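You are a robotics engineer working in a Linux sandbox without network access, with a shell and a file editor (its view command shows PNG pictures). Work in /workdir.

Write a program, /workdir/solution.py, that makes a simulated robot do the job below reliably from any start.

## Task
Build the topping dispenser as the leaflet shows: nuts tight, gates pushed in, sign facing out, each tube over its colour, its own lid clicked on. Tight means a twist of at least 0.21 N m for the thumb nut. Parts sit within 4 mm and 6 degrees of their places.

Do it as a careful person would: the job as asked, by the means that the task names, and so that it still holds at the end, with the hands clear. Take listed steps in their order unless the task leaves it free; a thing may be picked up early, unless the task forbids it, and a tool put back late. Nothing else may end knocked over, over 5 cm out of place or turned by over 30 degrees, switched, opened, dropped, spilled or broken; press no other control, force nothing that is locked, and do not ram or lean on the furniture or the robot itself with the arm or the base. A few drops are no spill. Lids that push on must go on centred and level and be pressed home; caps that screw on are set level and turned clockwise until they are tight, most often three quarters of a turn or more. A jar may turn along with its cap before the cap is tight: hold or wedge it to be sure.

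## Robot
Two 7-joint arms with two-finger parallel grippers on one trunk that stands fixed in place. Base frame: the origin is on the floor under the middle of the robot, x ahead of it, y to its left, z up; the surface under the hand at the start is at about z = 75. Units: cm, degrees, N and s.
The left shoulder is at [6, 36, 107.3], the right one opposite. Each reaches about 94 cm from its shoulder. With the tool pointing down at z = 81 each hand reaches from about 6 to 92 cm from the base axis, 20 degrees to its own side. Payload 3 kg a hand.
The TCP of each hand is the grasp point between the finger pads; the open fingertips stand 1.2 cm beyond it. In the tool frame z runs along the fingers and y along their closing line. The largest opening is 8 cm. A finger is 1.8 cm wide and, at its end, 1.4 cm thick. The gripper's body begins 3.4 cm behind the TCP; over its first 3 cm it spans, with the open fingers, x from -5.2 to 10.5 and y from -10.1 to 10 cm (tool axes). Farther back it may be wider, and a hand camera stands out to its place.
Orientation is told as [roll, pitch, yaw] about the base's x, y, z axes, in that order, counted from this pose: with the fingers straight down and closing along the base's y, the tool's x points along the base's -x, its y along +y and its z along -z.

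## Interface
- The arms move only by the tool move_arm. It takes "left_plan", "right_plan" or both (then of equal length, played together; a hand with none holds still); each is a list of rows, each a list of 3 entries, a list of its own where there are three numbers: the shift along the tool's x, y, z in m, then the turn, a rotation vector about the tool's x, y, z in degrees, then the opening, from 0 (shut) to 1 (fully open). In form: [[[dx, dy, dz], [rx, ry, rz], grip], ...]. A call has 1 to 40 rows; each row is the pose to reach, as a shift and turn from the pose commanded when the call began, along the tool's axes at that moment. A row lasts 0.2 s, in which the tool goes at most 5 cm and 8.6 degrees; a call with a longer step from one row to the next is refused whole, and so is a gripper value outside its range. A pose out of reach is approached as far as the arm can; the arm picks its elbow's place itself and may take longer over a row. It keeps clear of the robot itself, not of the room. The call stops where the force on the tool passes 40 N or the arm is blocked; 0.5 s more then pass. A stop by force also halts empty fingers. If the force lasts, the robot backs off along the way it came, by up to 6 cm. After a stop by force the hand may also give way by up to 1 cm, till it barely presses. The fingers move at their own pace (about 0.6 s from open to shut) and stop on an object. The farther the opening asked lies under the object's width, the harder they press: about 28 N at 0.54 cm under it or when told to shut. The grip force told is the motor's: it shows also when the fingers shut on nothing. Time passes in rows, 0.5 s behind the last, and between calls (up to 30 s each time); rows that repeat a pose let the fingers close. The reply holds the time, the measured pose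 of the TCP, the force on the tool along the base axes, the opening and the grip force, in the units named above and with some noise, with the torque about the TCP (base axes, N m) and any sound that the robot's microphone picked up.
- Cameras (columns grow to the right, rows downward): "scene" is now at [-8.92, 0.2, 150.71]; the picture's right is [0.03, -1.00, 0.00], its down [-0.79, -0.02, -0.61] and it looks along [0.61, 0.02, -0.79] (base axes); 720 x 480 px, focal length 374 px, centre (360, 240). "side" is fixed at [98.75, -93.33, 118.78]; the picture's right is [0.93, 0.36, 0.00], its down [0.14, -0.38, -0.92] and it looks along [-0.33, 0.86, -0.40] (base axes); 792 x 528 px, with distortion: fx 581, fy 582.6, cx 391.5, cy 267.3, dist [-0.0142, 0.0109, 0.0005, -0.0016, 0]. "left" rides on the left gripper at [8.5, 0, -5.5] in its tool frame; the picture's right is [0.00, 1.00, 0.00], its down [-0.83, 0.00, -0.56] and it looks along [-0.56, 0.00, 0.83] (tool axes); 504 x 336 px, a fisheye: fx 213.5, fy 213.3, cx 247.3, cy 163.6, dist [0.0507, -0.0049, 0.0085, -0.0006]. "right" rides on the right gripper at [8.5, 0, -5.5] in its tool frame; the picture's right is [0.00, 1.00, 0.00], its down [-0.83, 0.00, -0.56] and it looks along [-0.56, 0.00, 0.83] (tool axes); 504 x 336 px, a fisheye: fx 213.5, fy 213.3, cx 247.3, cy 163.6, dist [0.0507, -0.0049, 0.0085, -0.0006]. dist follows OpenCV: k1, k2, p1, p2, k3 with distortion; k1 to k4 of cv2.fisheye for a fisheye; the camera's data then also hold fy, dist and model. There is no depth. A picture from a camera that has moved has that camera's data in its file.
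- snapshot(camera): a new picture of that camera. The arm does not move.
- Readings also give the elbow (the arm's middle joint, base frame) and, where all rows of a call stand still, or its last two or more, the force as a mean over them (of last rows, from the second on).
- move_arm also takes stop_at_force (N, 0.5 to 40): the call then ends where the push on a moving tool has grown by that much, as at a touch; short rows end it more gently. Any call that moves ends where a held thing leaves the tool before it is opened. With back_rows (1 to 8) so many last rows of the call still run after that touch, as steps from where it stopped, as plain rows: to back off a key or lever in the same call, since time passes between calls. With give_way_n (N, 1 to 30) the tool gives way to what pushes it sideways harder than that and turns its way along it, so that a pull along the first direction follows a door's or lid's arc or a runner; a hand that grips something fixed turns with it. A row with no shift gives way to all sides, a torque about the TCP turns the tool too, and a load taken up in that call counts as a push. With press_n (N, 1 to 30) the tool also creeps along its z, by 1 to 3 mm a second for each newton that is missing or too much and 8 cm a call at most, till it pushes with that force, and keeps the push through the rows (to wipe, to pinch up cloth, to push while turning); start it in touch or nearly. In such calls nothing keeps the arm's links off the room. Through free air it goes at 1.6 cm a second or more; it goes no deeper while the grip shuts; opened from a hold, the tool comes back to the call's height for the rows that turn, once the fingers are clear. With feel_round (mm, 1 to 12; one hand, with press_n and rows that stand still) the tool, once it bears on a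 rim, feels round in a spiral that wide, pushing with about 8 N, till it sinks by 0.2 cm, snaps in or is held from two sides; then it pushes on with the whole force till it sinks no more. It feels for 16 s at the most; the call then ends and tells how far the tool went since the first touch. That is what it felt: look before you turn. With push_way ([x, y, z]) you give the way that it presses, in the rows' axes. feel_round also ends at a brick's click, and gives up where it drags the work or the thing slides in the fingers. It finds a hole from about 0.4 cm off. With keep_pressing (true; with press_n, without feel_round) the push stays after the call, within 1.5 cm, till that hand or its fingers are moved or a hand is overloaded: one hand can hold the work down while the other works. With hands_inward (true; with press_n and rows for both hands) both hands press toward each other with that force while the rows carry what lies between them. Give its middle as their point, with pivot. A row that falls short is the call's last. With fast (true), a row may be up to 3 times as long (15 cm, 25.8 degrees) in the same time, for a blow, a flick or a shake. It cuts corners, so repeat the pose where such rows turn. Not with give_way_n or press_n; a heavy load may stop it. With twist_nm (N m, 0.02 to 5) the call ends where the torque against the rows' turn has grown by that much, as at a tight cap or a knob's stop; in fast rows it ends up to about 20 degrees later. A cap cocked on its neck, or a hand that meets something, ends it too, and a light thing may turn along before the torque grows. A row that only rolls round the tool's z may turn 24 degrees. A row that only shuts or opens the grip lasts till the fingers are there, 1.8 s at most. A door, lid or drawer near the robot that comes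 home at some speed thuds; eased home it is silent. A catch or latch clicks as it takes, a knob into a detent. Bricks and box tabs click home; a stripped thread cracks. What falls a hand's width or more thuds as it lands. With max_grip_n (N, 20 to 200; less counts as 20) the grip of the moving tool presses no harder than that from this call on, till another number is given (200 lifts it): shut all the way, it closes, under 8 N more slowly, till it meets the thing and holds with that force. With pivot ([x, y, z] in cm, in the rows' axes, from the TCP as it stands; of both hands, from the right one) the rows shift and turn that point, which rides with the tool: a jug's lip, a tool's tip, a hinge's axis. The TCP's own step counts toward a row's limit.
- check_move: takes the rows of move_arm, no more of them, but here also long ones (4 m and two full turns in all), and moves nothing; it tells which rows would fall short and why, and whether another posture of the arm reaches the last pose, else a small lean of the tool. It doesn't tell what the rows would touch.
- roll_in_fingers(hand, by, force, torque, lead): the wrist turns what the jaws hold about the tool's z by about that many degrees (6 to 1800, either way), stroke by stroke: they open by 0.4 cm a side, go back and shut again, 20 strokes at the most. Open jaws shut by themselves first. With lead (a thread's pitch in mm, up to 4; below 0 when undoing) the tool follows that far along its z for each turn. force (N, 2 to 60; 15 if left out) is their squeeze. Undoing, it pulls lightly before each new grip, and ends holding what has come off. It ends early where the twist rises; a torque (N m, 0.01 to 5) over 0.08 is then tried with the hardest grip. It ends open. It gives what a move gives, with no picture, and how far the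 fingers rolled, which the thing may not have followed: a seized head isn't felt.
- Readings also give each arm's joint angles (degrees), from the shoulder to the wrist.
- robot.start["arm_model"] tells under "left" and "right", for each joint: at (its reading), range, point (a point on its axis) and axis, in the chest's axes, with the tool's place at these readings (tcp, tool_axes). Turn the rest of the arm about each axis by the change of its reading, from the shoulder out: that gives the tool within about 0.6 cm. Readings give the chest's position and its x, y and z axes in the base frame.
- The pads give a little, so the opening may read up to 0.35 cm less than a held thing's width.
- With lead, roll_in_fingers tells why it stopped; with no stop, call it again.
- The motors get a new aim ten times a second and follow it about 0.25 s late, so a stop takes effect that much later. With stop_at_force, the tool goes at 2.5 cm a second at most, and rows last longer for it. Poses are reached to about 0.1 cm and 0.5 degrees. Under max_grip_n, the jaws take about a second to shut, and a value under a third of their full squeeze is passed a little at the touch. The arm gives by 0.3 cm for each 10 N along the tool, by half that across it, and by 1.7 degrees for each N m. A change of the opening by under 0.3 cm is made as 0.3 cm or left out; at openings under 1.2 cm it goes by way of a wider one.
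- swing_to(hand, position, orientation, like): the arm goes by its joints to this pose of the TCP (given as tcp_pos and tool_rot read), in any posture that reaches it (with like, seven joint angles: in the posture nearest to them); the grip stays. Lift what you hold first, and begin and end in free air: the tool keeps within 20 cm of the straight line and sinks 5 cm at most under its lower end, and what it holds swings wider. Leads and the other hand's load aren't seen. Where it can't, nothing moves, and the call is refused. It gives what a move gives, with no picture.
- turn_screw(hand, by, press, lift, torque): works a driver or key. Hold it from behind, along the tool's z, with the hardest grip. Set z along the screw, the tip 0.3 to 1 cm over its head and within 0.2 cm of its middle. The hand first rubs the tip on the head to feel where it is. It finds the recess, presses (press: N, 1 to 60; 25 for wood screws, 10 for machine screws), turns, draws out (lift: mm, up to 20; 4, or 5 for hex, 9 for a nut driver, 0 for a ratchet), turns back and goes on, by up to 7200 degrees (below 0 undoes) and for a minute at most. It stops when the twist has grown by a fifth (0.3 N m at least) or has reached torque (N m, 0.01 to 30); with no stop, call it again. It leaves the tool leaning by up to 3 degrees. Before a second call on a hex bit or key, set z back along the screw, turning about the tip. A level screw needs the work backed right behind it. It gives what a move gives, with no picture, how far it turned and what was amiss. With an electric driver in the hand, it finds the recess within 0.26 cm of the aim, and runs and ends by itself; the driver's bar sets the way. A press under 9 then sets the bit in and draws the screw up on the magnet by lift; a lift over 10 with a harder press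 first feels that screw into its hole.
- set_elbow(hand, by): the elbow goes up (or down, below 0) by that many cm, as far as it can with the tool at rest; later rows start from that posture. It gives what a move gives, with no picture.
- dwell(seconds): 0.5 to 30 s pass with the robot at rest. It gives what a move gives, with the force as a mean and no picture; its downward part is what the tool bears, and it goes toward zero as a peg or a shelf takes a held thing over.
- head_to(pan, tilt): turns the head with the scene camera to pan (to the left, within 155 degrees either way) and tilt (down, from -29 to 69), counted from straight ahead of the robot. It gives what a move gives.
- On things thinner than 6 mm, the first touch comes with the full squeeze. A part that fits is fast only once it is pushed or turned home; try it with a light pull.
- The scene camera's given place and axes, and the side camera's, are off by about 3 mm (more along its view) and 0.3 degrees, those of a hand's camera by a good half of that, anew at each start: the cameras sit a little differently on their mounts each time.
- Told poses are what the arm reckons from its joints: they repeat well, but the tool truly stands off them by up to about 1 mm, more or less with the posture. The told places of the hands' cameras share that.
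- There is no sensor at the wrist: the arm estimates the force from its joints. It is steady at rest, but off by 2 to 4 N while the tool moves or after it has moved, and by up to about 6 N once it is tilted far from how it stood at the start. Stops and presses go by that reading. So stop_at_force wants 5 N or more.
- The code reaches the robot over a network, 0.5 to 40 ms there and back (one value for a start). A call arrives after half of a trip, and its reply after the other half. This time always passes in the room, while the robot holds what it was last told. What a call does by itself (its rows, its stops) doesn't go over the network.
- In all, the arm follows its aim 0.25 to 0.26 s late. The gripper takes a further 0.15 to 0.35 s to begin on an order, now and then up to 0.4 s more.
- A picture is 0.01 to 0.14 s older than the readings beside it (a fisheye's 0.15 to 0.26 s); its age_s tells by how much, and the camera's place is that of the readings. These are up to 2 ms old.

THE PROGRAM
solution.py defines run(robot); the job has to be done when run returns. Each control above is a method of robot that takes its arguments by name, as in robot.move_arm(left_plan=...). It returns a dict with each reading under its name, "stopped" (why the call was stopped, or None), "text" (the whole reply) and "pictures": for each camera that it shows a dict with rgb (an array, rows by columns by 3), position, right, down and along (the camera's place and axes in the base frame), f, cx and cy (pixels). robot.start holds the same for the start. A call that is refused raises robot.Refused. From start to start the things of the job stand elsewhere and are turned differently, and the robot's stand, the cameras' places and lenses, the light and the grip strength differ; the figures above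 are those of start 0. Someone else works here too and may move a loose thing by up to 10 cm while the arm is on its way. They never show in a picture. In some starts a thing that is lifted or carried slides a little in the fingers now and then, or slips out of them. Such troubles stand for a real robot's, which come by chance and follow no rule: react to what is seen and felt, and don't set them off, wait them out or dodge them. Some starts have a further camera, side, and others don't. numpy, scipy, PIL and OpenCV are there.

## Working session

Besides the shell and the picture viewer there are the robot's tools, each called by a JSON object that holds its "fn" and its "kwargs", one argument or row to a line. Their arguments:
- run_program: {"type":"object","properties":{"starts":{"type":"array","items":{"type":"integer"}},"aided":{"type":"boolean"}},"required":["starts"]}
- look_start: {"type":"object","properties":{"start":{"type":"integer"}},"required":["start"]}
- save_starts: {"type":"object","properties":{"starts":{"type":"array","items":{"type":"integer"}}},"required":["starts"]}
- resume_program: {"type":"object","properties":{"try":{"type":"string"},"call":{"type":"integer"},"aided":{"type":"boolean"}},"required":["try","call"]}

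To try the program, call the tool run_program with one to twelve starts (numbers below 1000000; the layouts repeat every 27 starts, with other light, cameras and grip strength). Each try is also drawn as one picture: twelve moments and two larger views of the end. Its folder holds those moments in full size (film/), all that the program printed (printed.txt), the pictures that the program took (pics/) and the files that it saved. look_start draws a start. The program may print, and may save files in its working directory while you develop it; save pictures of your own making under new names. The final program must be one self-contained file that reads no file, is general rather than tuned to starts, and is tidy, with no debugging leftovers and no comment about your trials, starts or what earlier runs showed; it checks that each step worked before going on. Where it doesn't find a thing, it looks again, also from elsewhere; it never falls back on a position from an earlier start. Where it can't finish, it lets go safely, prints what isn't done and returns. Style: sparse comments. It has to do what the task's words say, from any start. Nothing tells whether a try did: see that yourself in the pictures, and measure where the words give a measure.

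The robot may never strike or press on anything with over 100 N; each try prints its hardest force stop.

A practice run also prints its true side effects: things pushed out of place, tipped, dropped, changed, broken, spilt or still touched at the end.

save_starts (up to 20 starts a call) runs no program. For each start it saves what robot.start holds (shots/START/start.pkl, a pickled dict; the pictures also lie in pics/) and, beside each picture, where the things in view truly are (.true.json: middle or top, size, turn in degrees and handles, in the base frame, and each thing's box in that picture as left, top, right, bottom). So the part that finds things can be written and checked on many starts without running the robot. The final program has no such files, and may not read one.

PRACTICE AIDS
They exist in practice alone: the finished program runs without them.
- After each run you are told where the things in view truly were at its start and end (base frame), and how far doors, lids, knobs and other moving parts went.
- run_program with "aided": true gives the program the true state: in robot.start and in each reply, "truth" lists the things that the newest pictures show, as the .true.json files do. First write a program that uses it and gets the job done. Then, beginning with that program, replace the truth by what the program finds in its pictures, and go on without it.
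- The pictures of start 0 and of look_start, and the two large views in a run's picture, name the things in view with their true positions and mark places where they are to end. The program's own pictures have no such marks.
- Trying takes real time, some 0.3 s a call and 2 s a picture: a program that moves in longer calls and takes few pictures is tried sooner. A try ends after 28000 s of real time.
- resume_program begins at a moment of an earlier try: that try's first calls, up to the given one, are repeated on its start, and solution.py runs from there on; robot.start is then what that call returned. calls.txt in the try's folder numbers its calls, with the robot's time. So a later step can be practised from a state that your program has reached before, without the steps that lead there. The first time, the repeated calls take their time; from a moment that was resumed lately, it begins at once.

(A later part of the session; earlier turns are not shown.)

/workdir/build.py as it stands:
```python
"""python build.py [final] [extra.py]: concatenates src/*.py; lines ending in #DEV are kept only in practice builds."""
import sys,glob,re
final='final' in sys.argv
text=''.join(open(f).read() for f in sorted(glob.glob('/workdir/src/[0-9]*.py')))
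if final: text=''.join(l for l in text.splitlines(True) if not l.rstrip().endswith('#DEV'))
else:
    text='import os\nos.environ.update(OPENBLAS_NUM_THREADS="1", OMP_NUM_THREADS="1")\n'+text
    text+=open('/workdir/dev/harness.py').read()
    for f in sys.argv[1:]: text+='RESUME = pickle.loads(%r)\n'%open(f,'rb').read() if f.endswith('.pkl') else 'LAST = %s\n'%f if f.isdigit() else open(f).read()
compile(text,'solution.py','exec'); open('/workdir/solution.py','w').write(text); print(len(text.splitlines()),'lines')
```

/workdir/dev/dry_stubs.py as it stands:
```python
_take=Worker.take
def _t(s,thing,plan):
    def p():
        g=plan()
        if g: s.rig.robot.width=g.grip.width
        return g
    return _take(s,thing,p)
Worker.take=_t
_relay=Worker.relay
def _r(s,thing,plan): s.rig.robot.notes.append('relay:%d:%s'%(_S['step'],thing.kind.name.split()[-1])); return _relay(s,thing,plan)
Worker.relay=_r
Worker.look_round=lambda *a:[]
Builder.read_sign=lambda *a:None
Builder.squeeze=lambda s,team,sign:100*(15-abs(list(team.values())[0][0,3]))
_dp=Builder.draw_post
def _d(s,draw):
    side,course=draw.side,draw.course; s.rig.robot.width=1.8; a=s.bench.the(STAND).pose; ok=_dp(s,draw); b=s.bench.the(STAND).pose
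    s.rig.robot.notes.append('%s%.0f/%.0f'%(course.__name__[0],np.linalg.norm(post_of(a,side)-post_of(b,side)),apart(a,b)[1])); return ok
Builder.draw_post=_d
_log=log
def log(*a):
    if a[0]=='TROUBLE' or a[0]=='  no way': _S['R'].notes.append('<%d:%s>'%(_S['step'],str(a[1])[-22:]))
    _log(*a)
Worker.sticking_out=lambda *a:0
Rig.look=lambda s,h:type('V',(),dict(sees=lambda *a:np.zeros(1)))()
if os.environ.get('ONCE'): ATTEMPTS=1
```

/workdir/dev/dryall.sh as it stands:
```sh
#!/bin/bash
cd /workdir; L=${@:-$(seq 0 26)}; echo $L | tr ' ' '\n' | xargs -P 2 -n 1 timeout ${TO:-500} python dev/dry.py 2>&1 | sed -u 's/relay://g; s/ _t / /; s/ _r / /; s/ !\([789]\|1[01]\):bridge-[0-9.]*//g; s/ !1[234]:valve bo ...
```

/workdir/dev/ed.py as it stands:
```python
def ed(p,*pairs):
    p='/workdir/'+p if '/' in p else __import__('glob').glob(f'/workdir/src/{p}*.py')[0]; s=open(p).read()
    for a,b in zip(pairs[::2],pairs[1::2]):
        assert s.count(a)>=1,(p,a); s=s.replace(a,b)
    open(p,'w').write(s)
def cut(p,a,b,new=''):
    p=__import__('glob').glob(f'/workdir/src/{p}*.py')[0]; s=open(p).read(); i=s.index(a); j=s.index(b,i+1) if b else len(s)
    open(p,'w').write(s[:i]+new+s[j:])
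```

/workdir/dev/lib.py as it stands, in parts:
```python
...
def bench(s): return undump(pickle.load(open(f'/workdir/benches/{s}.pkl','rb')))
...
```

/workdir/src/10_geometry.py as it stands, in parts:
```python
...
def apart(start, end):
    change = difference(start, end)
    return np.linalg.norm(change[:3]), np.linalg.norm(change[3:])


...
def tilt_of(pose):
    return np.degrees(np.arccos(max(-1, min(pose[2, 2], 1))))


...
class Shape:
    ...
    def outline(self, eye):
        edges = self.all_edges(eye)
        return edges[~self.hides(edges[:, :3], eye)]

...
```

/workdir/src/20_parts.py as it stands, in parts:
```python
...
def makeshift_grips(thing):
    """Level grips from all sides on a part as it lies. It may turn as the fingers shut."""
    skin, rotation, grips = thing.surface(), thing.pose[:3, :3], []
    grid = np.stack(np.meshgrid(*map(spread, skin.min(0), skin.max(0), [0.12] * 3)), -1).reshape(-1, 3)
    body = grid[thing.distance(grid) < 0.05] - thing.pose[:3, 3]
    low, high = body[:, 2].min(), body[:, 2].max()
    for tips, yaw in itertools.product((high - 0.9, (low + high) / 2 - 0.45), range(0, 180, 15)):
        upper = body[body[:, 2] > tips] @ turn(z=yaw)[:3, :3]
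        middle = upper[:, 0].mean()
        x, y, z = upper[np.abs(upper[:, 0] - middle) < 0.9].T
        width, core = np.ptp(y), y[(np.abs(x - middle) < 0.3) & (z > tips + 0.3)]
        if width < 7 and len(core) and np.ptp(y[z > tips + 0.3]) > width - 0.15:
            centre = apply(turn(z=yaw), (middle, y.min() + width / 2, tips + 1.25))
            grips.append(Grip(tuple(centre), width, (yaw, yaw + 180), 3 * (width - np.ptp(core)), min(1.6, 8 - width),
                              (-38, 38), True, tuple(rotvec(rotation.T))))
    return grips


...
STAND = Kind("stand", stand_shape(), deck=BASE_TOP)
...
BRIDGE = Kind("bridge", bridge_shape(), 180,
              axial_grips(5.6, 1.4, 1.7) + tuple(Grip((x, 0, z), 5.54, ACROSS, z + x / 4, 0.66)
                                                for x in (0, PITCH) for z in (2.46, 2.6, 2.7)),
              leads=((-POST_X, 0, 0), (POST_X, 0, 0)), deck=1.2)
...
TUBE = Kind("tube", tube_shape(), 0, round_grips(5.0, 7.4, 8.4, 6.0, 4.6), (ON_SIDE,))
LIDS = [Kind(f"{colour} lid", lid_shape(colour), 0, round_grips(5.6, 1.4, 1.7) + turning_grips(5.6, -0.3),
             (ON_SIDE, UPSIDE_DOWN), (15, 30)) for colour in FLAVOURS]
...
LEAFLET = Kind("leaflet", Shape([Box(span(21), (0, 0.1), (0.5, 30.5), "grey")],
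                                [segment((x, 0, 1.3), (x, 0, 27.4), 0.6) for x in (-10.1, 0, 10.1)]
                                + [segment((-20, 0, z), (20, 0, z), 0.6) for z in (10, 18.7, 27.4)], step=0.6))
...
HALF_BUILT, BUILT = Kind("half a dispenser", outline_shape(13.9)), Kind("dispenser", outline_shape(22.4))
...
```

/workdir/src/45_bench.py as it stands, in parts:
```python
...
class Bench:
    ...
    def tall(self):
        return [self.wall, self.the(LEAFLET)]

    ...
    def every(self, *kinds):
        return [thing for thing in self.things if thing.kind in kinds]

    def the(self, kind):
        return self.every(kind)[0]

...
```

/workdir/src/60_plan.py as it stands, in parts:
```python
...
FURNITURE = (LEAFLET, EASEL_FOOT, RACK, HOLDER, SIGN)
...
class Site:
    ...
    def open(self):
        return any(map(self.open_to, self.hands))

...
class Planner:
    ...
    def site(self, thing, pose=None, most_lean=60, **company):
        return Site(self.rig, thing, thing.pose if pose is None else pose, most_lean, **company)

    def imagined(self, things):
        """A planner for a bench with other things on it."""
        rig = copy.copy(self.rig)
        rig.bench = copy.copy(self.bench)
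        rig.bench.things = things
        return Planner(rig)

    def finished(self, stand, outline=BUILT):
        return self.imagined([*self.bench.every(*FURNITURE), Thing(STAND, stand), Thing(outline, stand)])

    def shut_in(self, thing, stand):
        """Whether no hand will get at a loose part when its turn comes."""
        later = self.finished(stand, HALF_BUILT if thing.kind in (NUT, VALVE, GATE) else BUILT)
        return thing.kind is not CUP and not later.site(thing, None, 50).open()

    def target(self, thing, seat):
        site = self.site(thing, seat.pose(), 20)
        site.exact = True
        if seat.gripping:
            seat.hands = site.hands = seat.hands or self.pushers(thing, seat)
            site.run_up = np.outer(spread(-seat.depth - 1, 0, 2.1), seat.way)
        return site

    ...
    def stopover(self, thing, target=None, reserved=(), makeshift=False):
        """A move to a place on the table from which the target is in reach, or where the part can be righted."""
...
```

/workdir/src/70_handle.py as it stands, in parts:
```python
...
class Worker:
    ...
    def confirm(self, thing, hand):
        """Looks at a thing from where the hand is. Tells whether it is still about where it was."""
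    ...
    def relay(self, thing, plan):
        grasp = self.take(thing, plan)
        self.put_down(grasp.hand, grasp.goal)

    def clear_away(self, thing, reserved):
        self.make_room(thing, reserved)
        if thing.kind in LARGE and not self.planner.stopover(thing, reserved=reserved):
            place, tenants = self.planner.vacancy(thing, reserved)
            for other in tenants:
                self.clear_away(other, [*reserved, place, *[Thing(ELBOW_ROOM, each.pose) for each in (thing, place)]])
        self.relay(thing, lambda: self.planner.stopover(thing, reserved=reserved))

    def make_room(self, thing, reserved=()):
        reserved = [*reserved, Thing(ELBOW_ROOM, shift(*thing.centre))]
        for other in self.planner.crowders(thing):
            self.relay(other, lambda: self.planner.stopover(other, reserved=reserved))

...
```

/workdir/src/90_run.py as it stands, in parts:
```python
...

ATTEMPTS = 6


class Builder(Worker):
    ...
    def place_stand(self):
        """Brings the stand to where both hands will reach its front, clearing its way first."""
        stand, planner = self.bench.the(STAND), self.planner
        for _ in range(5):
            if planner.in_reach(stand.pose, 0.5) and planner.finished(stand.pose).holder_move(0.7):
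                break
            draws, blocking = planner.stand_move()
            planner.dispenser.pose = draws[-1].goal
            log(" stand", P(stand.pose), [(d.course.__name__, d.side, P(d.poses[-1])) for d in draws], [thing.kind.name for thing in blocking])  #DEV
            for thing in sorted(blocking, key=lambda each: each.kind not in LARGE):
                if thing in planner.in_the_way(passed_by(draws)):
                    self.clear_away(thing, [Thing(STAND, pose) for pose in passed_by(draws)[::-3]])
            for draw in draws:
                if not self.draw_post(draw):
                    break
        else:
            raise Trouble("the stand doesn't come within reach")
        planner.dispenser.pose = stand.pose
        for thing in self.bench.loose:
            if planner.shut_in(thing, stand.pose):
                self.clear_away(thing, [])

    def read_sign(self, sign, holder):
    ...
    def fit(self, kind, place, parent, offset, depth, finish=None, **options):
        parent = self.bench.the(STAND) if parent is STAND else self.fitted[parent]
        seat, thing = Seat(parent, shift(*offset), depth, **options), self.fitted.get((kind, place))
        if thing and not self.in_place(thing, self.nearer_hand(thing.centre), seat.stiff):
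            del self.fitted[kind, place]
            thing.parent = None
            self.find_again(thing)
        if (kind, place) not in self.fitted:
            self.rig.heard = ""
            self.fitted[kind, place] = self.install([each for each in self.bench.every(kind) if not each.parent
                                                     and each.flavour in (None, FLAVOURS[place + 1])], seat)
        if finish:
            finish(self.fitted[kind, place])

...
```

```bash
cd /workdir; cat > /tmp/e.py <<'E'
exec(open('/workdir/dev/ed.py').read())
ed('20','(-38, 38), True','(-52, 52), True')
cut('60','    def shut_in(self','    def target(self','''    def shut_in(self, thing, outline):
        """Whether a loose part will be out of the hands' reach once the dispenser has grown to this outline."""
        stand = self.bench.the(STAND)
        now, later = self.imagined([*self.bench.every(*FURNITURE), stand]), self.finished(stand.pose, outline)
        return not later.site(thing, None, 50).open() and now.site(thing).open()

''')
ed('90','''        for thing in self.bench.loose:
            if planner.shut_in(thing, stand.pose):
                self.clear_away(thing, [])
''','','''            self.rig.heard = ""
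''','''            for other in self.bench.loose if kind in OUTLINES else ():
                if self.planner.shut_in(other, OUTLINES[kind]):
                    self.clear_away(other, [])
            self.rig.heard = ""
''','ATTEMPTS = 6\n','ATTEMPTS = 6\nOUTLINES = {BRIDGE: HALF_BUILT, TUBE: BUILT}\n')
E
python /tmp/e.py; NOSAVE=1 python dev/dry.py dry/4_21 -v | cut -c1-250 | tail -20; cat /tmp/dryall.txt | tail -n +19
```

```text
STEP 21 sign
 take sign holder (68.49 9.99 75.00|-94.3 t0.0) left Grip(centre=(0, 0, 2.2), width=1.9, yaws=(0, 180), cost=0.5, play=1.6, pitches=(-180, 180), rough=False, slant=(0, 0, 0)) lean 20 6.94
   elbow [ 0.01 -0.   -0.01] [ 19.18  33.06   0.   101.13  28.35  44.13  84.56]
  gripped 1.90 0.1 [0. 0. 0.] [ 0.  0.  0.  0. -0. -0.]
HIT brown lid -0.61 4.80 1.90 [('_r', 10), ('relay', 219), ('put_down', 200), ('move', 226)]
HIT brown lid -0.69 4.80 1.90 [('_r', 10), ('relay', 219), ('put_down', 201), ('move', 226)]
HIT brown lid -0.77 4.80 1.90 [('_r', 10), ('relay', 219), ('put_down', 201), ('move', 226)]
HIT brown lid -0.84 4.80 1.90 [('_r', 10), ('relay', 219), ('put_down', 201), ('move', 226)]
HIT brown lid -0.92 4.80 1.90 [('_r', 10), ('relay', 219), ('put_down', 201), ('move', 226)]
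HIT brown lid -0.41 4.80 3.10 [('_r', 10), ('relay', 219), ('put_down', 204), ('release', 193), ('move', 226)]
  squeeze 0.50 50.00 [8.0, 8.0]
  squeeze 0.20 80.00 [8.0, 8.0]
  squeeze 0 100.00 [8.0, 8.0]
  sign 0 0 0.15 85.00 [array([0., 0., 0.]), array([0., 0., 0.])]
  seated [0. 0. 0. 0. 0. 0.] 1.00
STEP 22 putting the sign's holder back
 take sign holder (69.37 7.15 75.00|82.0 t0.0) left Grip(centre=(0, 0, 2.2), width=1.9, yaws=(0, 180), cost=0.5, play=1.6, pitches=(-180, 180), rough=False, slant=(0, 0, 0)) lean 30 6.25
  gripped 1.90 0.1 [0. 0. 0.] [ 0.  0.  0. -0.  0. -0.]
dry/4_21 ok calls 44 rows 442 8s relay:21:holder relay:22:holder !21:brown lid-0.9
```

```bash
cd /workdir; cat > /tmp/e.py <<'E'
exec(open('/workdir/dev/ed.py').read())
ed('45','return [self.wall, self.the(LEAFLET)]','return [self.wall, self.the(LEAFLET), *[thing for thing in self.every(TUBE, *LIDS) if thing.parent]]')
E
python /tmp/e.py; NOSAVE=1 python dev/dry.py dry/4_21 | cut -c1-250; cat > dev/x_quick.py <<'E'

def _right(self):
    for thing in self.bench.loose:
        for _ in range(3):
            if tilt_of(thing.pose) > 20:
                self.make_room(thing)
                self.relay(thing, lambda: self.planner.stopover(thing))
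                self.confirm(thing, min(self.rig.hands, key=lambda h: apart(h.pose, thing.pose)[0]))
def _steps(self):
    yield "finding the parts", self.survey
    yield "stand", self.place_stand
    yield "righting", partial(_right, self)
    yield "sign", self.fit_sign
    yield "putting the sign's holder back", self.return_holder
Builder.steps = _steps
E
python build.py dev/x_quick.py; cat /tmp/dryall.txt | tail -n +19; pkill xargs; pkill -f dry.py; (dev/dryall.sh > /tmp/dryall.txt 2>&1 &)
```

```text
dry/4_21 ok calls 44 rows 442 9s relay:21:holder relay:22:holder 
2713 lines
```

{"fn": "run_program", "kwargs": {
  "starts": [81,83,85,86,96,98,103,106]
}}

```text
start 81: the program ran to its end; ended at 1021 s after 525 calls; force stops 0; side effects: none; picture: runs/036_start81/film.png
truly, at the start (base frame, cm): dispenser stand middle [70.8, -0.1, 80.9], turned -179.0 degrees; crumb tray middle [82.8, -37.1, 75.8], turned -98.0 degrees; dispenser bridge middle [50.0, -1.6, 75.8], turned 90.0 degrees; topping sign middle [59.5, -32.0, 76.9], turned 108.0 degrees; topping cup middle [27.1, -27.8, 76.6], turned -10.0 degrees; valve body middle [66.1, 27.7, 77.3], turned 3.0 degrees; slide gate middle [71.6, 31.1, 76.3], turned 95.0 degrees; chocolate chip tube middle [49.9, 46.7, 79.6], turned 102.0 degrees; topping cup middle [53.8, -49.3, 76.6], turned 108.0 degrees; valve body middle [77.1, 47.5, 77.7], turned -47.0 degrees; slide gate middle [78.1, 13.4, 76.3], turned -102.0 degrees; sprinkle tube middle [66.6, 16.2, 79.6], turned -163.0 degrees; topping cup middle [83.2, -15.1, 76.6], turned -126.0 degrees; valve body middle [86.4, 25.6, 77.7], turned 61.0 degrees; slide gate middle [80.8, 34.5, 76.3], turned -59.0 degrees; pistachio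 tube middle [40.8, 36.6, 79.6], turned -9.0 degrees
truly, at the end (base frame, cm): dispenser stand middle [62.0, -8.1, 80.9], turned 107.0 degrees; crumb tray middle [82.8, -37.1, 75.8], turned -98.0 degrees; dispenser bridge middle [69.4, -40.6, 75.8], turned -90.0 degrees; topping sign middle [66.7, -6.6, 77.9], turned 107.0 degrees; topping cup middle [27.1, -27.8, 76.6], turned -10.0 degrees; valve body middle [69.5, 40.4, 77.7], turned -118.0 degrees; slide gate middle [71.6, 31.1, 76.3], turned 95.0 degrees; chocolate chip tube middle [49.9, 46.7, 79.6], turned 102.0 degrees; topping cup middle [53.8, -49.3, 76.6], turned 108.0 degrees; valve body middle [77.1, 47.5, 77.7], turned -47.0 degrees; slide gate middle [78.1, 13.4, 76.3], turned -102.0 degrees; sprinkle tube middle [68.6, 18.7, 79.6], turned -163.0 degrees; topping cup middle [48.2, -19.5, 76.6], turned 20.0 degrees; valve body middle [86.4, 25.6, 77.7], turned 61.0 degrees; slide gate middle [80.8, 34.5, 76.3], turned -59.0 degrees; pistachio tube middle [40.8, 36.6, 79.6], turned -9.0 degrees

start 83: the program ran to its end; ended at 526 s after 264 calls; force stops 0; side effects: none; picture: runs/036_start83/film.png
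truly, at the start (base frame, cm): dispenser stand middle [69.0, -0.2, 80.9], turned 87.0 degrees; crumb tray middle [91.9, -23.6, 75.8], turned 122.0 degrees; dispenser bridge middle [57.5, 2.9, 75.8], turned 90.0 degrees; topping sign middle [74.3, -29.6, 76.9], turned 62.0 degrees; topping cup middle [58.5, -41.5, 76.6], turned -127.0 degrees; valve body middle [75.5, 23.3, 77.4], turned -170.0 degrees; slide gate middle [80.5, 26.9, 76.3], turned -102.0 degrees; chocolate chip tube middle [43.3, 51.5, 79.6], turned -75.0 degrees; topping cup middle [81.9, 6.3, 76.6], turned -176.0 degrees; valve body middle [46.3, 43.5, 77.7], turned 92.0 degrees; slide gate middle [86.4, 50.5, 76.3], turned -169.0 degrees; sprinkle tube middle [89.8, 35.0, 79.6], turned -22.0 degrees; topping cup middle [43.3, -32.5, 76.6], turned 101.0 degrees; valve body middle [74.6, 35.5, 77.7], turned -105.0 degrees; slide gate middle [84.1, 20.2, 76.3], turned -64.0 degrees; pistachio tube middle [55.9, 54.1, 79.6], turned 82.0 degrees
truly, at the end (base frame, cm): dispenser stand middle [64.7, 0.3, 80.9], turned 90.0 degrees; crumb tray middle [91.9, -23.6, 75.8], turned 122.0 degrees; dispenser bridge middle [80.4, -44.9, 75.8], turned 0.0 degrees; topping sign middle [33.6, -35.0, 76.9], turned 60.0 degrees; topping cup middle [58.5, -41.5, 76.6], turned -127.0 degrees; valve body middle [79.8, 27.1, 77.7], turned -120.0 degrees; slide gate middle [76.6, 48.1, 76.3], turned 30.0 degrees; chocolate chip tube middle [43.3, 51.5, 79.6], turned -75.0 degrees; topping cup middle [81.9, 6.3, 76.6], turned -176.0 degrees; valve body middle [46.3, 43.5, 77.7], turned 92.0 degrees; slide gate middle [86.4, 50.5, 76.3], turned -169.0 degrees; sprinkle tube middle [89.8, 35.0, 79.6], turned -22.0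 degrees; topping cup middle [43.3, -32.5, 76.6], turned 101.0 degrees; valve body middle [74.6, 35.5, 77.7], turned -105.0 degrees; slide gate middle [84.1, 20.2, 76.3], turned -64.0 degrees; pistachio tube middle [55.9, 54.1, 79.6], turned 82.0 degrees
ions))
                        ~~~~~~^^^^^^^^^^^^^^^^^^^^^^^^^^^^^^^^^^^^^^^^^^^^^^^^^^^^^^^^^^^^^^^^^^^^^^^^^^^
  File "solution.py", line 730, in settle
    base = np.concatenate(moved(0 * sigma))
ValueError: need at least one array to concatenate

start 85: the program ran to its end; ended at 712 s after 334 calls; force stops 0; side effects: none; picture: runs/036_start85/film.png
truly, at the start (base frame, cm): dispenser stand middle [67.5, -17.6, 80.9], turned -97.0 degrees; crumb tray middle [53.1, 24.1, 75.8], turned 11.0 degrees; dispenser bridge middle [80.7, -17.8, 75.8], turned -92.0 degrees; topping sign middle [68.5, 9.9, 76.9], turned -94.0 degrees; topping cup middle [70.3, 26.9, 76.6], turned -10.0 degrees; valve body middle [70.3, -39.3, 78.3], turned -92.0 degrees; slide gate middle [46.3, -20.0, 76.3], turned 97.0 degrees; chocolate chip tube middle [63.4, -66.2, 79.6], turned 19.0 degrees; topping cup middle [42.8, 0.6, 76.6], turned -96.0 degrees; valve body middle [74.7, -70.0, 77.7], turned 34.0 degrees; slide gate middle [39.5, -24.4, 76.3], turned -6.0 degrees; sprinkle tube middle [78.3, -39.5, 80.3], turned -92.0 degrees; topping cup middle [76.4, 19.0, 76.6], turned 176.0 degrees; valve body middle [39.9, -40.7, 77.7], turned 21.0 degrees; slide gate middle [44.2, -32.6, 76.3], turned 4.0 degrees; pistachio tube middle [90.6, -57.5, 79.6], turned -17.0 degrees
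truly, at the end (base frame, cm): dispenser stand middle [46.7, 15.3, 80.9], turned 99.0 degrees; crumb tray middle [53.9, -48.7, 75.8], turned 120.0 degrees; dispenser bridge middle [80.7, -17.8, 75.8], turned -92.0 degrees; topping sign middle [51.5, 16.2, 77.9], turned 99.0 degrees; topping cup middle [70.3, 26.9, 76.6], turned -10.0 degrees; valve body middle [70.3, -39.3, 78.3], turned -92.0 degrees; slide gate middle [36.0, -33.6, 76.3], turned 150.0 degrees; chocolate chip tube middle [63.4, -66.2, 79.6], turned 19.0 degrees; topping cup middle [78.2, 8.2, 76.6], turned -66.0 degrees; valve body middle [74.7, -70.0, 77.7], turned 34.0 degrees; slide gate middle [47.9, -66.6, 76.3], turned -151.0 degrees; sprinkle tube middle [78.3, -39.5, 80.3], turned -92.0 degrees; topping cup middle [76.4, 19.0, 76.6], turned 176.0 degrees; valve body middle [39.9, -40.7, 77.7], turned 21.0 degrees; slide gate middle [41.9, -54.7, 76.3], turned 0.0 degrees; pistachio tube middle [90.6, -57.5, 79.6], turned -17.0 degrees

start 86: the program ran to its end; ended at 999 s after 382 calls; force stops 0; side effects: none; picture: runs/036_start86/film.png
truly, at the start (base frame, cm): dispenser stand middle [84.1, -10.3, 80.9], turned -9.0 degrees; crumb tray middle [77.3, -33.6, 75.8], turned -61.0 degrees; dispenser bridge middle [49.3, 3.8, 75.8], turned 87.0 degrees; topping sign middle [61.6, -29.2, 76.9], turned 110.0 degrees; topping cup middle [34.2, -35.7, 76.6], turned 26.0 degrees; valve body middle [70.9, 9.4, 77.7], turned -178.0 degrees; slide gate middle [63.1, 15.9, 76.3], turned -81.0 degrees; chocolate chip tube middle [72.6, 29.6, 79.6], turned 26.0 degrees; topping cup middle [55.8, -43.9, 76.6], turned 150.0 degrees; valve body middle [71.2, 41.8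, 77.7], turned 8.0 degrees; slide gate middle [80.7, 32.4, 76.3], turned -6.0 degrees; sprinkle tube middle [50.0, 26.2, 80.3], turned 90.0 degrees; topping cup middle [61.9, 6.7, 76.6], turned -176.0 degrees; valve body middle [40.8, 34.5, 77.7], turned -163.0 degrees; slide gate middle [46.3, 51.6, 76.3], turned 82.0 degrees; pistachio tube middle [62.3, 55.0, 77.5], turned 167.0 degrees
truly, at the end (base frame, cm): dispenser stand middle [61.8, 3.8, 80.9], turned 85.0 degrees; crumb tray middle [77.3, -33.6, 75.8], turned -61.0 degrees; dispenser bridge middle [81.4, 50.9, 75.8], turned 0.0 degrees; topping sign middle [61.6, -29.2, 76.9], turned 110.0 degrees; topping cup middle [34.2, -35.7, 76.6], turned 26.0 degrees; valve body middle [81.4, 20.9, 77.7], turned -179.0 degrees; slide gate middle [48.4, 12.0, 76.3], turned -150.0 degrees; chocolate chip tube middle [72.6, 29.6, 79.6], turned 26.0 degrees; topping cup middle [55.8, -43.9, 76.6], turned 150.0 degrees; valve body middle [71.2, 41.8, 77.7], turned 8.0 degrees; slide gate middle [80.7, 32.4, 76.3], turned -6.0 degrees; sprinkle tube middle [50.0, 26.2, 80.3], turned 90.0 degrees; topping cup middle [45.5, -29.9, 76.6], turned 169.0 degrees; valve body middle [40.8, 34.5, 77.7], turned -163.0 degrees; slide gate middle [46.3, 51.6, 76.3], turned 82.0 degrees; pistachio tube middle [78.5, -3.1, 79.6], turned -98.0 degrees
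Stopped, because there is no way to take the sign holder. Not done: sign, putting the sign's holder back.

start 96: the program ran to its end; ended at 872 s after 331 calls; force stops 0; side effects: none; picture: runs/036_start96/film.png
truly, at the start (base frame, cm): dispenser stand middle [80.8, -4.6, 80.9], turned 43.0 degrees; crumb tray middle [79.0, -38.2, 75.8], turned -86.0 degrees; dispenser bridge middle [51.6, -10.5, 75.8], turned 90.0 degrees; topping sign middle [64.1, -32.6, 76.9], turned 63.0 degrees; topping cup middle [55.0, -36.8, 76.6], turned 4.0 degrees; valve body middle [82.3, 17.7, 77.7], turned 115.0 degrees; slide gate middle [68.1, 15.8, 76.3], turned -88.0 degrees; chocolate chip tube middle [60.4, 48.9, 79.6], turned -18.0 degrees; topping cup middle [49.6, -46.3, 76.6], turned 61.0 degrees; valve body middle [80.9, 43.7, 77.7], turned -138.0 degrees; slide gate middle [37.2, 31.2, 76.3], turned 122.0 degrees; sprinkle tube middle [65.4, 25.1, 79.6], turned -120.0 degrees; topping cup middle [60.9, -4.0, 76.6], turned -3.0 degrees; valve body middle [58.0, 37.6, 78.3], turned 90.0 degrees; slide gate middle [36.6, 41.5, 76.3], turned -9.0 degrees; pistachio tube middle [79.3, 33.1, 79.6], turned -70.0 degrees
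truly, at the end (base frame, cm): dispenser stand middle [60.9, -3.5, 80.9], turned 82.0 degrees; crumb tray middle [79.0, -38.2, 75.8], turned -86.0 degrees; dispenser bridge middle [42.4, -28.9, 75.8], turned 180.0 degrees; topping sign middle [64.1, -32.6, 76.9], turned 63.0 degrees; topping cup middle [55.0, -36.8, 76.6], turned 4.0 degrees; valve body middle [82.3, 17.7, 77.7], turned 115.0 degrees; slide gate middle [68.1, 15.8, 76.3], turned -88.0 degrees; chocolate chip tube middle [60.4, 48.9, 79.6], turned -18.0 degrees; topping cup middle [49.6, -46.3, 76.6], turned 61.0 degrees; valve body middle [80.9, 43.7, 77.7], turned -138.0 degrees; slide gate middle [37.2, 31.2, 76.3], turned 122.0 degrees; sprinkle tube middle [65.4, 25.1, 79.6], turned -120.0 degrees; topping cup middle [69.4, 40.1, 76.6], turned 29.0 degrees; valve body middle [58.0, 37.6, 78.3], turned 90.0 degrees; slide gate middle [36.6, 41.5, 76.3], turned -9.0 degrees; pistachio tube middle [79.3, 33.1, 79.6], turned -70.0 degrees
Stopped, because there is no way to take the sign holder. Not done: sign, putting the sign's holder back.

start 98: the program ran to its end; ended at 651 s after 304 calls; force stops 0; side effects: none; picture: runs/036_start98/film.png
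truly, at the start (base frame, cm): dispenser stand middle [61.7, -4.7, 80.9], turned -95.0 degrees; crumb tray middle [42.8, 35.3, 75.8], turned 69.0 degrees; dispenser bridge middle [76.5, -1.7, 75.8], turned -85.0 degrees; topping sign middle [58.3, 28.9, 76.9], turned -117.0 degrees; topping cup middle [49.8, 16.8, 76.6], turned -92.0 degrees; valve body middle [34.5, -7.5, 77.7], turned 102.0 degrees; slide gate middle [49.5, -10.3, 76.3], turned -171.0 degrees; chocolate chip tube middle [66.0, -53.6, 79.6], turned -114.0 degrees; topping cup middle [89.3, 32.7, 76.6], turned -176.0 degrees; valve body middle [59.0, -42.2, 77.7], turned -58.0 degrees; slide gate middle [41.5, -39.6, 76.3], turned 8.0 degrees; sprinkle tube middle [90.0, -41.4, 79.6], turned 146.0 degrees; topping cup middle [45.5, 1.1, 76.6], turned 58.0 degrees; valve body middle [74.0, -53.0, 77.7], turned -92.0 degrees; slide gate middle [50.6, -46.3, 76.3], turned 103.0 degrees; pistachio tube middle [51.9, -26.9, 79.6], turned 25.0 degrees
truly, at the end (base frame, cm): dispenser stand middle [45.1, 3.6, 80.9], turned 119.0 degrees; crumb tray middle [46.4, 40.6, 75.8], turned 70.0 degrees; dispenser bridge middle [76.5, -1.7, 75.8], turned -85.0 degrees; topping sign middle [49.4, 6.0, 77.9], turned 119.0 degrees; topping cup middle [70.1, 32.7, 76.6], turned -62.0 degrees; valve body middle [31.0, -15.3, 77.7], turned 29.0 degrees; slide gate middle [31.1, -36.3, 76.3], turned 90.0 degrees; chocolate chip tube middle [66.0, -53.6, 79.6], turned -114.0 degrees; topping cup middle [89.3, 32.7, 76.6], turned -176.0 degrees; valve body middle [59.0, -42.2, 77.7], turned -58.0 degrees; slide gate middle [41.5, -39.6, 76.3], turned 8.0 degrees; sprinkle tube middle [90.0, -41.4, 79.6], turned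 146.0 degrees; topping cup middle [34.0, -24.3, 76.6], turned -2.0 degrees; valve body middle [74.0, -53.0, 77.7], turned -92.0 degrees; slide gate middle [50.6, -46.3, 76.3], turned 103.0 degrees; pistachio tube middle [51.9, -26.9, 79.6], turned 25.0 degrees

start 103: the program ran to its end; ended at 327 s after 69 calls; force stops 0; side effects: none; picture: runs/036_start103/film.png
truly, at the start (base frame, cm): dispenser stand middle [72.9, 3.7, 80.9], turned -171.0 degrees; crumb tray middle [88.7, -19.9, 75.8], turned -101.0 degrees; dispenser bridge middle [48.9, 3.9, 75.8], turned 90.0 degrees; topping sign middle [64.7, -15.7, 76.9], turned 114.0 degrees; topping cup middle [55.0, -36.6, 76.6], turned 26.0 degrees; valve body middle [75.4, 38.8, 77.7], turned 122.0 degrees; slide gate middle [59.0, 19.1, 76.3], turned 3.0 degrees; chocolate chip tube middle [73.2, 29.7, 79.6], turned -67.0 degrees; topping cup middle [35.5, -22.5, 76.6], turned -126.0 degrees; valve body middle [39.2, 44.4, 77.7], turned -92.0 degrees; slide gate middle [74.2, 20.1, 76.3], turned -35.0 degrees; sprinkle tube middle [50.0, 39.4, 80.3], turned 159.0 degrees; topping cup middle [53.4, -23.7, 76.6], turned 7.0 degrees; valve body middle [66.8, 41.7, 77.7], turned -180.0 degrees; slide gate middle [71.7, 59.0, 76.3], turned 40.0 degrees; pistachio tube middle [47.8, 60.2, 79.6], turned -127.0 degrees
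truly, at the end (base frame, cm): dispenser stand middle [72.9, 3.7, 80.9], turned -171.0 degrees; crumb tray middle [88.7, -19.9, 75.8], turned -101.0 degrees; dispenser bridge middle [48.9, 3.9, 75.8], turned 90.0 degrees; topping sign middle [64.7, -15.7, 76.9], turned 114.0 degrees; topping cup middle [55.0, -36.6, 76.6], turned 26.0 degrees; valve body middle [75.4, 38.8, 77.7], turned 122.0 degrees; slide gate middle [59.0, 19.1, 76.3], turned 3.0 degrees; chocolate chip tube middle [73.2, 29.7, 79.6], turned -67.0 degrees; topping cup middle [35.5, -22.5, 76.6], turned -126.0 degrees; valve body middle [39.2, 44.4, 77.7], turned -92.0 degrees; slide gate middle [74.2, 20.1, 76.3], turned -35.0 degrees; sprinkle tube middle [50.0, 39.4, 80.3], turned 159.0 degrees; topping cup middle [53.4, -23.7, 76.6], turned 7.0 degrees; valve body middle [66.8, 41.7, 77.7], turned -180.0 degrees; slide gate middle [71.7, 59.0, 76.3], turned 40.0 degrees; pistachio tube middle [47.8, 60.2, 79.6], turned -127.0 degrees
Stopped, because there is no place for the stand. Not done: stand, righting, sign, putting the sign's holder back.

start 106: the program ran to its end; ended at 1441 s after 577 calls; force stops 0; side effects: none; picture: runs/036_start106/film.png
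truly, at the start (base frame, cm): dispenser stand middle [82.1, -6.2, 80.9], turned -32.0 degrees; crumb tray middle [77.4, -26.9, 75.8], turned 0.0 degrees; dispenser bridge middle [49.7, -10.4, 75.8], turned 89.0 degrees; topping sign middle [58.9, -29.6, 76.9], turned 93.0 degrees; topping cup middle [60.4, -4.1, 76.6], turned -86.0 degrees; valve body middle [87.1, 14.6, 77.7], turned -45.0 degrees; slide gate middle [59.1, 52.0, 76.3], turned 149.0 degrees; chocolate chip tube middle [74.2, 38.3, 79.6], turned -103.0 degrees; topping cup middle [49.6, -35.4, 76.6], turned -18.0 degrees; valve body middle [40.4, 43.5, 77.7], turned 102.0 degrees; slide gate middle [31.4, 26.2, 76.3], turned -124.0 degrees; sprinkle tube middle [50.2, 22.6, 80.3], turned 88.0 degrees; topping cup middle [74.1, -36.6, 76.6], turned -26.0 degrees; valve body middle [60.6, 11.5, 77.7], turned -178.0 degrees; slide gate middle [83.2, 28.1, 76.3], turned 177.0 degrees; pistachio tube middle [50.5, 30.8, 80.3], turned 88.0 degrees
truly, at the end (base frame, cm): dispenser stand middle [62.8, 0.3, 80.9], turned 84.0 degrees; crumb tray middle [78.4, -28.9, 75.8], turned 0.0 degrees; dispenser bridge middle [66.3, -47.0, 75.8], turned 0.0 degrees; topping sign middle [67.7, -0.3, 77.9], turned 84.0 degrees; topping cup middle [48.3, -25.8, 76.6], turned -161.0 degrees; valve body middle [87.1, 14.6, 77.7], turned -45.0 degrees; slide gate middle [59.1, 52.0, 76.3], turned 149.0 degrees; chocolate chip tube middle [74.2, 38.3, 79.6], turned -103.0 degrees; topping cup middle [49.6, -35.4, 76.6], turned -18.0 degrees; valve body middle [40.4, 43.5, 77.7], turned 102.0 degrees; slide gate middle [31.4, 26.2, 76.3], turned -124.0 degrees; sprinkle tube middle [50.2, 22.6, 80.3], turned 88.0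 degrees; topping cup middle [74.1, -36.6, 76.6], turned -26.0 degrees; valve body middle [48.4, 13.1, 77.7], turned 180.0 degrees; slide gate middle [83.2, 28.1, 76.3], turned 177.0 degrees; pistachio tube middle [50.5, 30.8, 80.3], turned 88.0 degrees
```

```bash
cd /workdir; cat /tmp/dryall.txt; for s in 81 83 85 86 96 98 103 106; do echo "== $s"; grep -a "STEP\|TROUBLE\| stand (\|  draw\|no way\|end;" runs/036_start$s/log.txt | grep -v "refit" | cut -c1-260; done
```

```text
1 ok calls 576 rows 3937 171s 1:bridge t16/8 s18/33 5:cup 11:body 12:gate 13:gate 21:holder 22:holder
2 ok calls 550 rows 3838 362s 1:bridge t3/6 s5/9 11:body 12:gate 21:holder 22:holder
3 ok calls 534 rows 3804 235s t5/0 s17/32 12:gate 13:gate 21:holder 22:holder
4 ok calls 689 rows 4647 380s 1:tray 1:gate 1:nut 1:gate 1:gate 1:cup t13/24 s62/177 8:nut 11:body 13:gate 14:gate 17:tube 18:lid 20:lid 21:holder 22:holder
5 ok calls 661 rows 4445 297s 1:lid 1:bridge 1:cup 1:body 1:gate 1:nut t11/10 s39/79 12:gate 13:gate 14:gate 17:tube 17:tube 21:holder 22:holder
6 ok calls 536 rows 3596 177s t7/13 s0/0 12:gate 13:gate 18:lid 21:holder 22:holder
8 ok calls 540 rows 3550 178s t2/3 s1/2 5:cup 8:tube 12:gate 21:holder 22:holder
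7 ok calls 640 rows 4522 266s 1:tray 1:nut 1:cup 1:nut 1:gate t7/11 s61/163 11:body 13:gate 14:gate 15:lid 21:holder 22:holder
10 ok calls 529 rows 3653 127s 12:gate 13:gate 14:tube 21:holder 22:holder
9 ok calls 618 rows 4251 176s 1:tray 1:nut 1:cup t5/8 s61/168 8:nut 11:body 13:gate 14:gate 17:tube 21:holder 22:holder
11 ok calls 545 rows 3627 107s 1:bridge t3/5 s4/7 12:gate 14:gate 21:holder 22:holder
12 ok calls 564 rows 3941 119s 1:bridge t4/8 s1/2 11:body 12:gate 13:gate 21:holder 22:holder
13 FAIL 6 bridge: there is no way to take the thumb nut [fit clear_away relay take] calls 175 rows 956 80s 1:bridge 1:lid 1:lid 1:nut 1:tube t3/5 s38/77 6:nut <6: to take the thumb nut> 6:nut <6: to take the thumb nut> 6:nut <6: to take the thumb nut> 6:nut <6
14 ok calls 583 rows 3834 114s 1:lid 1:nut t8/1 s33/64 8:tube 8:body 12:gate 14:gate 21:holder 22:holder
15 ok calls 616 rows 4160 135s 1:bridge 1:lid 1:cup 1:nut t12/6 s23/43 12:gate 13:gate 14:tube 14:gate 21:holder 22:holder
16 ok calls 539 rows 3508 100s 5:cup 11:body 12:gate 14:gate 21:holder 22:holder
17 ok calls 595 rows 4148 107s 1:body 1:gate 1:cup 1:cup s40/80 t23/41 s13/24 13:gate 14:gate 21:holder 22:holder
18 ok calls 529 rows 3614 84s 1:tray t7/11 s22/41 12:gate 21:holder 22:holder
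20 ok calls 502 rows 3409 74s 12:gate 21:holder 22:holder
19 ok calls 530 rows 3544 89s t6/12 s2/3 12:gate 13:gate 21:holder 22:holder
22 ok calls 572 rows 3904 90s 1:bridge 1:gate 1:gate 1:tube t25/44 s33/64 13:gate 21:holder 22:holder !12:bridge-0.1
21 ok calls 583 rows 3908 101s 1:gate t3/6 s3/6 5:cup 11:body 11:body 12:gate 14:gate 21:holder 22:holder
24 ok calls 534 rows 3675 81s 1:tray t3/6 s25/47 12:gate 21:holder 22:holder
23 ok calls 604 rows 4195 155s 1:tray 1:nut 1:nut 1:cup t6/9 s61/160 5:cup 13:gate 14:gate 21:holder 22:holder
25 ok calls 590 rows 4093 120s 1:bridge 1:cup 1:body t11/15 s26/50 t6/9 s39/79 12:gate 14:gate 21:holder 22:holder
26 ok calls 501 rows 3352 81s 12:gate 21:holder 22:holder
== 81
[0 0s] STEP 0 finding the parts
[34 164s] STEP 1 stand
[34 210s]  stand (70.79 -0.12 75.00|-178.7 t0.0) [('towed', 1, '(72.13 4.03 75.00|167.0 t0.0)'), ('swung', -1, '(61.50 -7.99 75.00|110.0 t0.0)')] ['bridge', 'pink lid', 'cup']
[48 261s] TROUBLE the bridge has slipped
[67 325s]  stand (70.72 -0.13 75.00|-178.7 t0.0) [('towed', 1, '(72.13 4.02 75.00|167.0 t0.0)'), ('swung', -1, '(61.50 -7.99 75.00|110.0 t0.0)')] ['bridge', 'pink lid', 'cup']
[141 516s]   draw towed left (70.83 -0.10 75.00|-178.7 t0.0) (72.13 4.02 75.00|167.0 t0.0) 1.76
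[158 544s]   draw swung left (71.89 3.89 75.00|167.0 t0.0) (61.24 -8.16 75.00|110.0 t0.0) 1.76
[171 583s] STEP 2 righting
[189 619s] STEP 3 sign
[344 898s] TROUBLE the sign isn't in its clips
[453 1105s] TROUBLE the sign isn't in its clips
[504 1215s] STEP 4 putting the sign's holder back
[525 1249s] end; cpu 119.38
== 83
[0 0s] STEP 0 finding the parts
[34 171s] STEP 1 stand
[34 211s]  stand (68.96 -0.23 75.00|87.1 t0.0) [('towed', -1, '(67.15 -0.21 75.00|80.9 t0.0)'), ('swung', 1, '(64.50 -0.00 75.00|90.0 t0.0)')] ['bridge']
[57 268s]   draw towed left (68.94 -0.22 75.00|87.0 t0.0) (67.15 -0.21 75.00|80.9 t0.0) 1.78
[73 297s]   draw swung left (67.19 -0.16 75.00|80.7 t0.0) (64.56 0.12 75.00|90.0 t0.0) 1.78
[83 325s] STEP 2 righting
[141 454s] STEP 3 sign
[262 700s] TROUBLE the sign isn't in its clips
[264 805s] end; cpu 137.26
== 85
[0 0s] STEP 0 finding the parts
[36 129s] STEP 1 stand
[36 212s]  stand (67.43 -17.58 75.00|-97.3 t0.0) [('towed', -1, '(60.12 -15.87 75.00|-73.1 t0.0)'), ('swung', 1, '(49.49 16.00 75.00|110.0 t0.0)')] ['crumb tray', 'slide gate', 'slide gate', 'slide gate', 'cup', 'thumb nut']
[153 472s]   draw towed left (67.42 -17.65 75.00|-97.3 t0.0) (60.12 -15.87 75.00|-73.1 t0.0) 1.77
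[172 507s]   draw swung right (60.53 -16.01 75.00|-72.4 t0.0) (49.46 15.88 75.00|110.0 t0.0) 1.77
[192 573s] STEP 2 righting
[192 573s] STEP 3 sign
[228 633s] TROUBLE the sign holder has slipped
[313 798s] STEP 4 putting the sign's holder back
[334 838s] end; cpu 93.74
== 86
[0 0s] STEP 0 finding the parts
[34 152s] STEP 1 stand
[34 203s]  stand (84.07 -10.22 75.00|-8.7 t0.0) [('towed', -1, '(73.88 -12.20 75.00|1.2 t0.0)'), ('swung', 1, '(60.00 4.00 75.00|80.0 t0.0)')] ['bridge', 'valve body', 'thumb nut', 'cup', 'slide gate']
[133 488s]   draw towed left (84.05 -10.19 75.00|-8.7 t0.0) (73.88 -12.20 75.00|1.2 t0.0) 1.78
[152 524s]   draw swung right (74.55 -12.26 75.00|2.1 t0.0) (60.68 3.81 75.00|80.0 t0.0) 1.78
[166 561s] STEP 2 righting
[207 641s] STEP 3 sign
[233 742s] TROUBLE there is no way to take the sign holder
[262 844s] TROUBLE there is no way to take the sign holder
[292 950s] TROUBLE there is no way to take the sign holder
[320 1060s] TROUBLE there is no way to take the sign holder
[351 1161s] TROUBLE there is no way to take the sign holder
[381 1257s] TROUBLE there is no way to take the sign holder
[382 1273s] end; cpu 271.88
== 96
[0 0s] STEP 0 finding the parts
[34 136s] STEP 1 stand
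[34 196s]  stand (80.81 -4.56 75.00|43.0 t0.0) [('towed', -1, '(70.53 -10.47 75.00|36.8 t0.0)'), ('swung', 1, '(60.00 -4.00 75.00|80.0 t0.0)')] ['bridge', 'brown lid', 'cup', 'thumb nut']
[127 469s]   draw towed right (80.78 -4.52 75.00|43.2 t0.0) (70.53 -10.47 75.00|36.8 t0.0) 1.78
[142 499s]   draw swung right (70.89 -10.21 75.00|36.3 t0.0) (60.23 -3.54 75.00|80.0 t0.0) 1.78
[153 524s] STEP 2 righting
[153 524s] STEP 3 sign
[179 607s] TROUBLE there is no way to take the sign holder
[208 696s] TROUBLE there is no way to take the sign holder
[238 800s] TROUBLE there is no way to take the sign holder
[268 887s] TROUBLE there is no way to take the sign holder
[298 979s] TROUBLE there is no way to take the sign holder
[330 1080s] TROUBLE there is no way to take the sign holder
[331 1092s] end; cpu 211.13
== 98
[0 0s] STEP 0 finding the parts
[82 321s] STEP 1 stand
[82 382s]  stand (61.66 -4.67 75.00|-95.2 t0.0) [('swung', 1, '(46.46 10.66 75.00|-175.2 t0.0)'), ('towed', -1, '(39.83 -0.66 75.00|143.8 t0.0)'), ('swung', 1, '(44.99 3.98 75.00|120.0 t0.0)')] ['valve body', 'cup', 'slide gate', 'cup']
[163 533s]   draw swung left (61.56 -4.65 75.00|-94.9 t0.0) (46.46 10.66 75.00|-175.2 t0.0) 1.80
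[182 578s]   draw towed left (46.42 9.52 75.00|-179.8 t0.0) (39.98 -0.45 75.00|143.0 t0.0) 1.77
[197 609s]   draw swung left (40.81 -0.44 75.00|141.3 t0.0) (45.48 3.64 75.00|120.0 t0.0) 1.80
[207 629s] STEP 2 righting
[207 629s] STEP 3 sign
[280 763s] STEP 4 putting the sign's holder back
[304 801s] end; cpu 102.07
== 103
[0 0s] STEP 0 finding the parts
[35 137s] STEP 1 stand
[35 241s] TROUBLE there is no place for the stand
[43 344s] TROUBLE there is no place for the stand
[49 447s] TROUBLE there is no place for the stand
[55 510s] TROUBLE there is no place for the stand
[61 582s] TROUBLE there is no place for the stand
[67 652s] TROUBLE there is no place for the stand
[69 671s] end; cpu 211.64
== 106
[0 0s] STEP 0 finding the parts
[34 146s] STEP 1 stand
[34 201s]  stand (82.07 -6.16 75.00|-32.5 t0.0) [('towed', -1, '(75.76 -9.51 75.00|-13.3 t0.0)'), ('towed', -1, '(76.73 -15.21 75.00|5.4 t0.0)'), ('swung', 1, '(60.00 -0.01 75.00|90.0 t0.0)')] ['bridge', 'crumb tray', 'valve body', 'cup']
[117 448s]   draw towed left (82.08 -6.23 75.00|-32.5 t0.0) (75.76 -9.51 75.00|-13.3 t0.0) 1.79
[134 480s]   draw towed left (76.35 -9.23 75.00|-12.2 t0.0) (76.70 -14.94 75.00|6.4 t0.0) 1.78
[171 595s]  stand (76.36 -14.72 75.00|7.2 t0.0) [('towed', -1, '(75.27 -14.64 75.00|6.5 t0.0)'), ('swung', 1, '(61.50 0.00 75.00|80.0 t0.0)')] []
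[177 612s]   draw towed left (76.41 -14.68 75.00|7.0 t0.0) (75.27 -14.64 75.00|6.5 t0.0) 1.79
[215 723s]  stand (75.56 -14.52 74.96|6.1 t0.2) [('towed', -1, '(75.29 -14.64 75.00|6.4 t0.2)'), ('swung', 1, '(61.49 0.02 75.00|80.0 t0.2)')] []
[240 808s]  stand (75.55 -14.53 74.96|6.1 t0.1) [('towed', -1, '(75.29 -14.65 75.00|6.4 t0.1)'), ('swung', 1, '(61.49 0.02 75.00|80.0 t0.1)')] []
[265 888s]  stand (75.54 -14.54 75.00|6.2 t0.0) [('towed', -1, '(75.28 -14.65 75.00|6.5 t0.0)'), ('swung', 1, '(61.50 -0.00 75.00|80.0 t0.0)')] []
[289 957s] TROUBLE the stand doesn't come within reach
[295 979s]  stand (75.54 -14.53 75.00|6.1 t0.0) [('towed', -1, '(75.28 -14.65 75.00|6.5 t0.0)'), ('swung', 1, '(61.50 -0.00 75.00|80.0 t0.0)')] []
[320 1062s]  stand (75.55 -14.53 75.00|6.1 t0.0) [('towed', -1, '(75.28 -14.66 75.00|6.5 t0.0)'), ('swung', 1, '(61.50 -0.00 75.00|80.0 t0.0)')] []
[345 1138s]  stand (75.56 -14.53 74.96|6.1 t0.1) [('towed', -1, '(75.28 -14.64 74.97|6.4 t0.1)'), ('swung', 1, '(61.49 0.01 74.97|80.0 t0.1)')] []
[370 1211s]  stand (75.56 -14.53 74.96|6.1 t0.1) [('towed', -1, '(75.28 -14.65 74.97|6.4 t0.1)'), ('swung', 1, '(61.49 0.01 74.97|80.0 t0.1)')] []
[395 1285s]  stand (75.54 -14.52 74.96|6.1 t0.1) [('towed', -1, '(75.28 -14.64 74.97|6.5 t0.1)'), ('swung', 1, '(61.49 0.01 74.97|80.0 t0.1)')] []
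[422 1344s] TROUBLE the stand doesn't come within reach
[428 1364s]  stand (75.55 -14.54 75.00|6.1 t0.0) [('towed', -1, '(75.28 -14.66 75.00|6.4 t0.0)'), ('swung', 1, '(61.50 -0.00 75.00|80.0 t0.0)')] []
[452 1430s]  stand (75.54 -14.53 75.00|6.1 t0.0) [('towed', -1, '(75.28 -14.66 75.00|6.4 t0.0)'), ('swung', 1, '(61.50 -0.00 75.00|80.0 t0.0)')] []
[476 1483s]   draw swung right (75.58 -14.51 74.95|6.2 t0.1) (61.76 0.21 74.95|80.0 t0.1) 1.79
[490 1514s] STEP 2 righting
[490 1514s] STEP 3 sign
[558 1662s] STEP 4 putting the sign's holder back
[577 1689s] end; cpu 367.48
```

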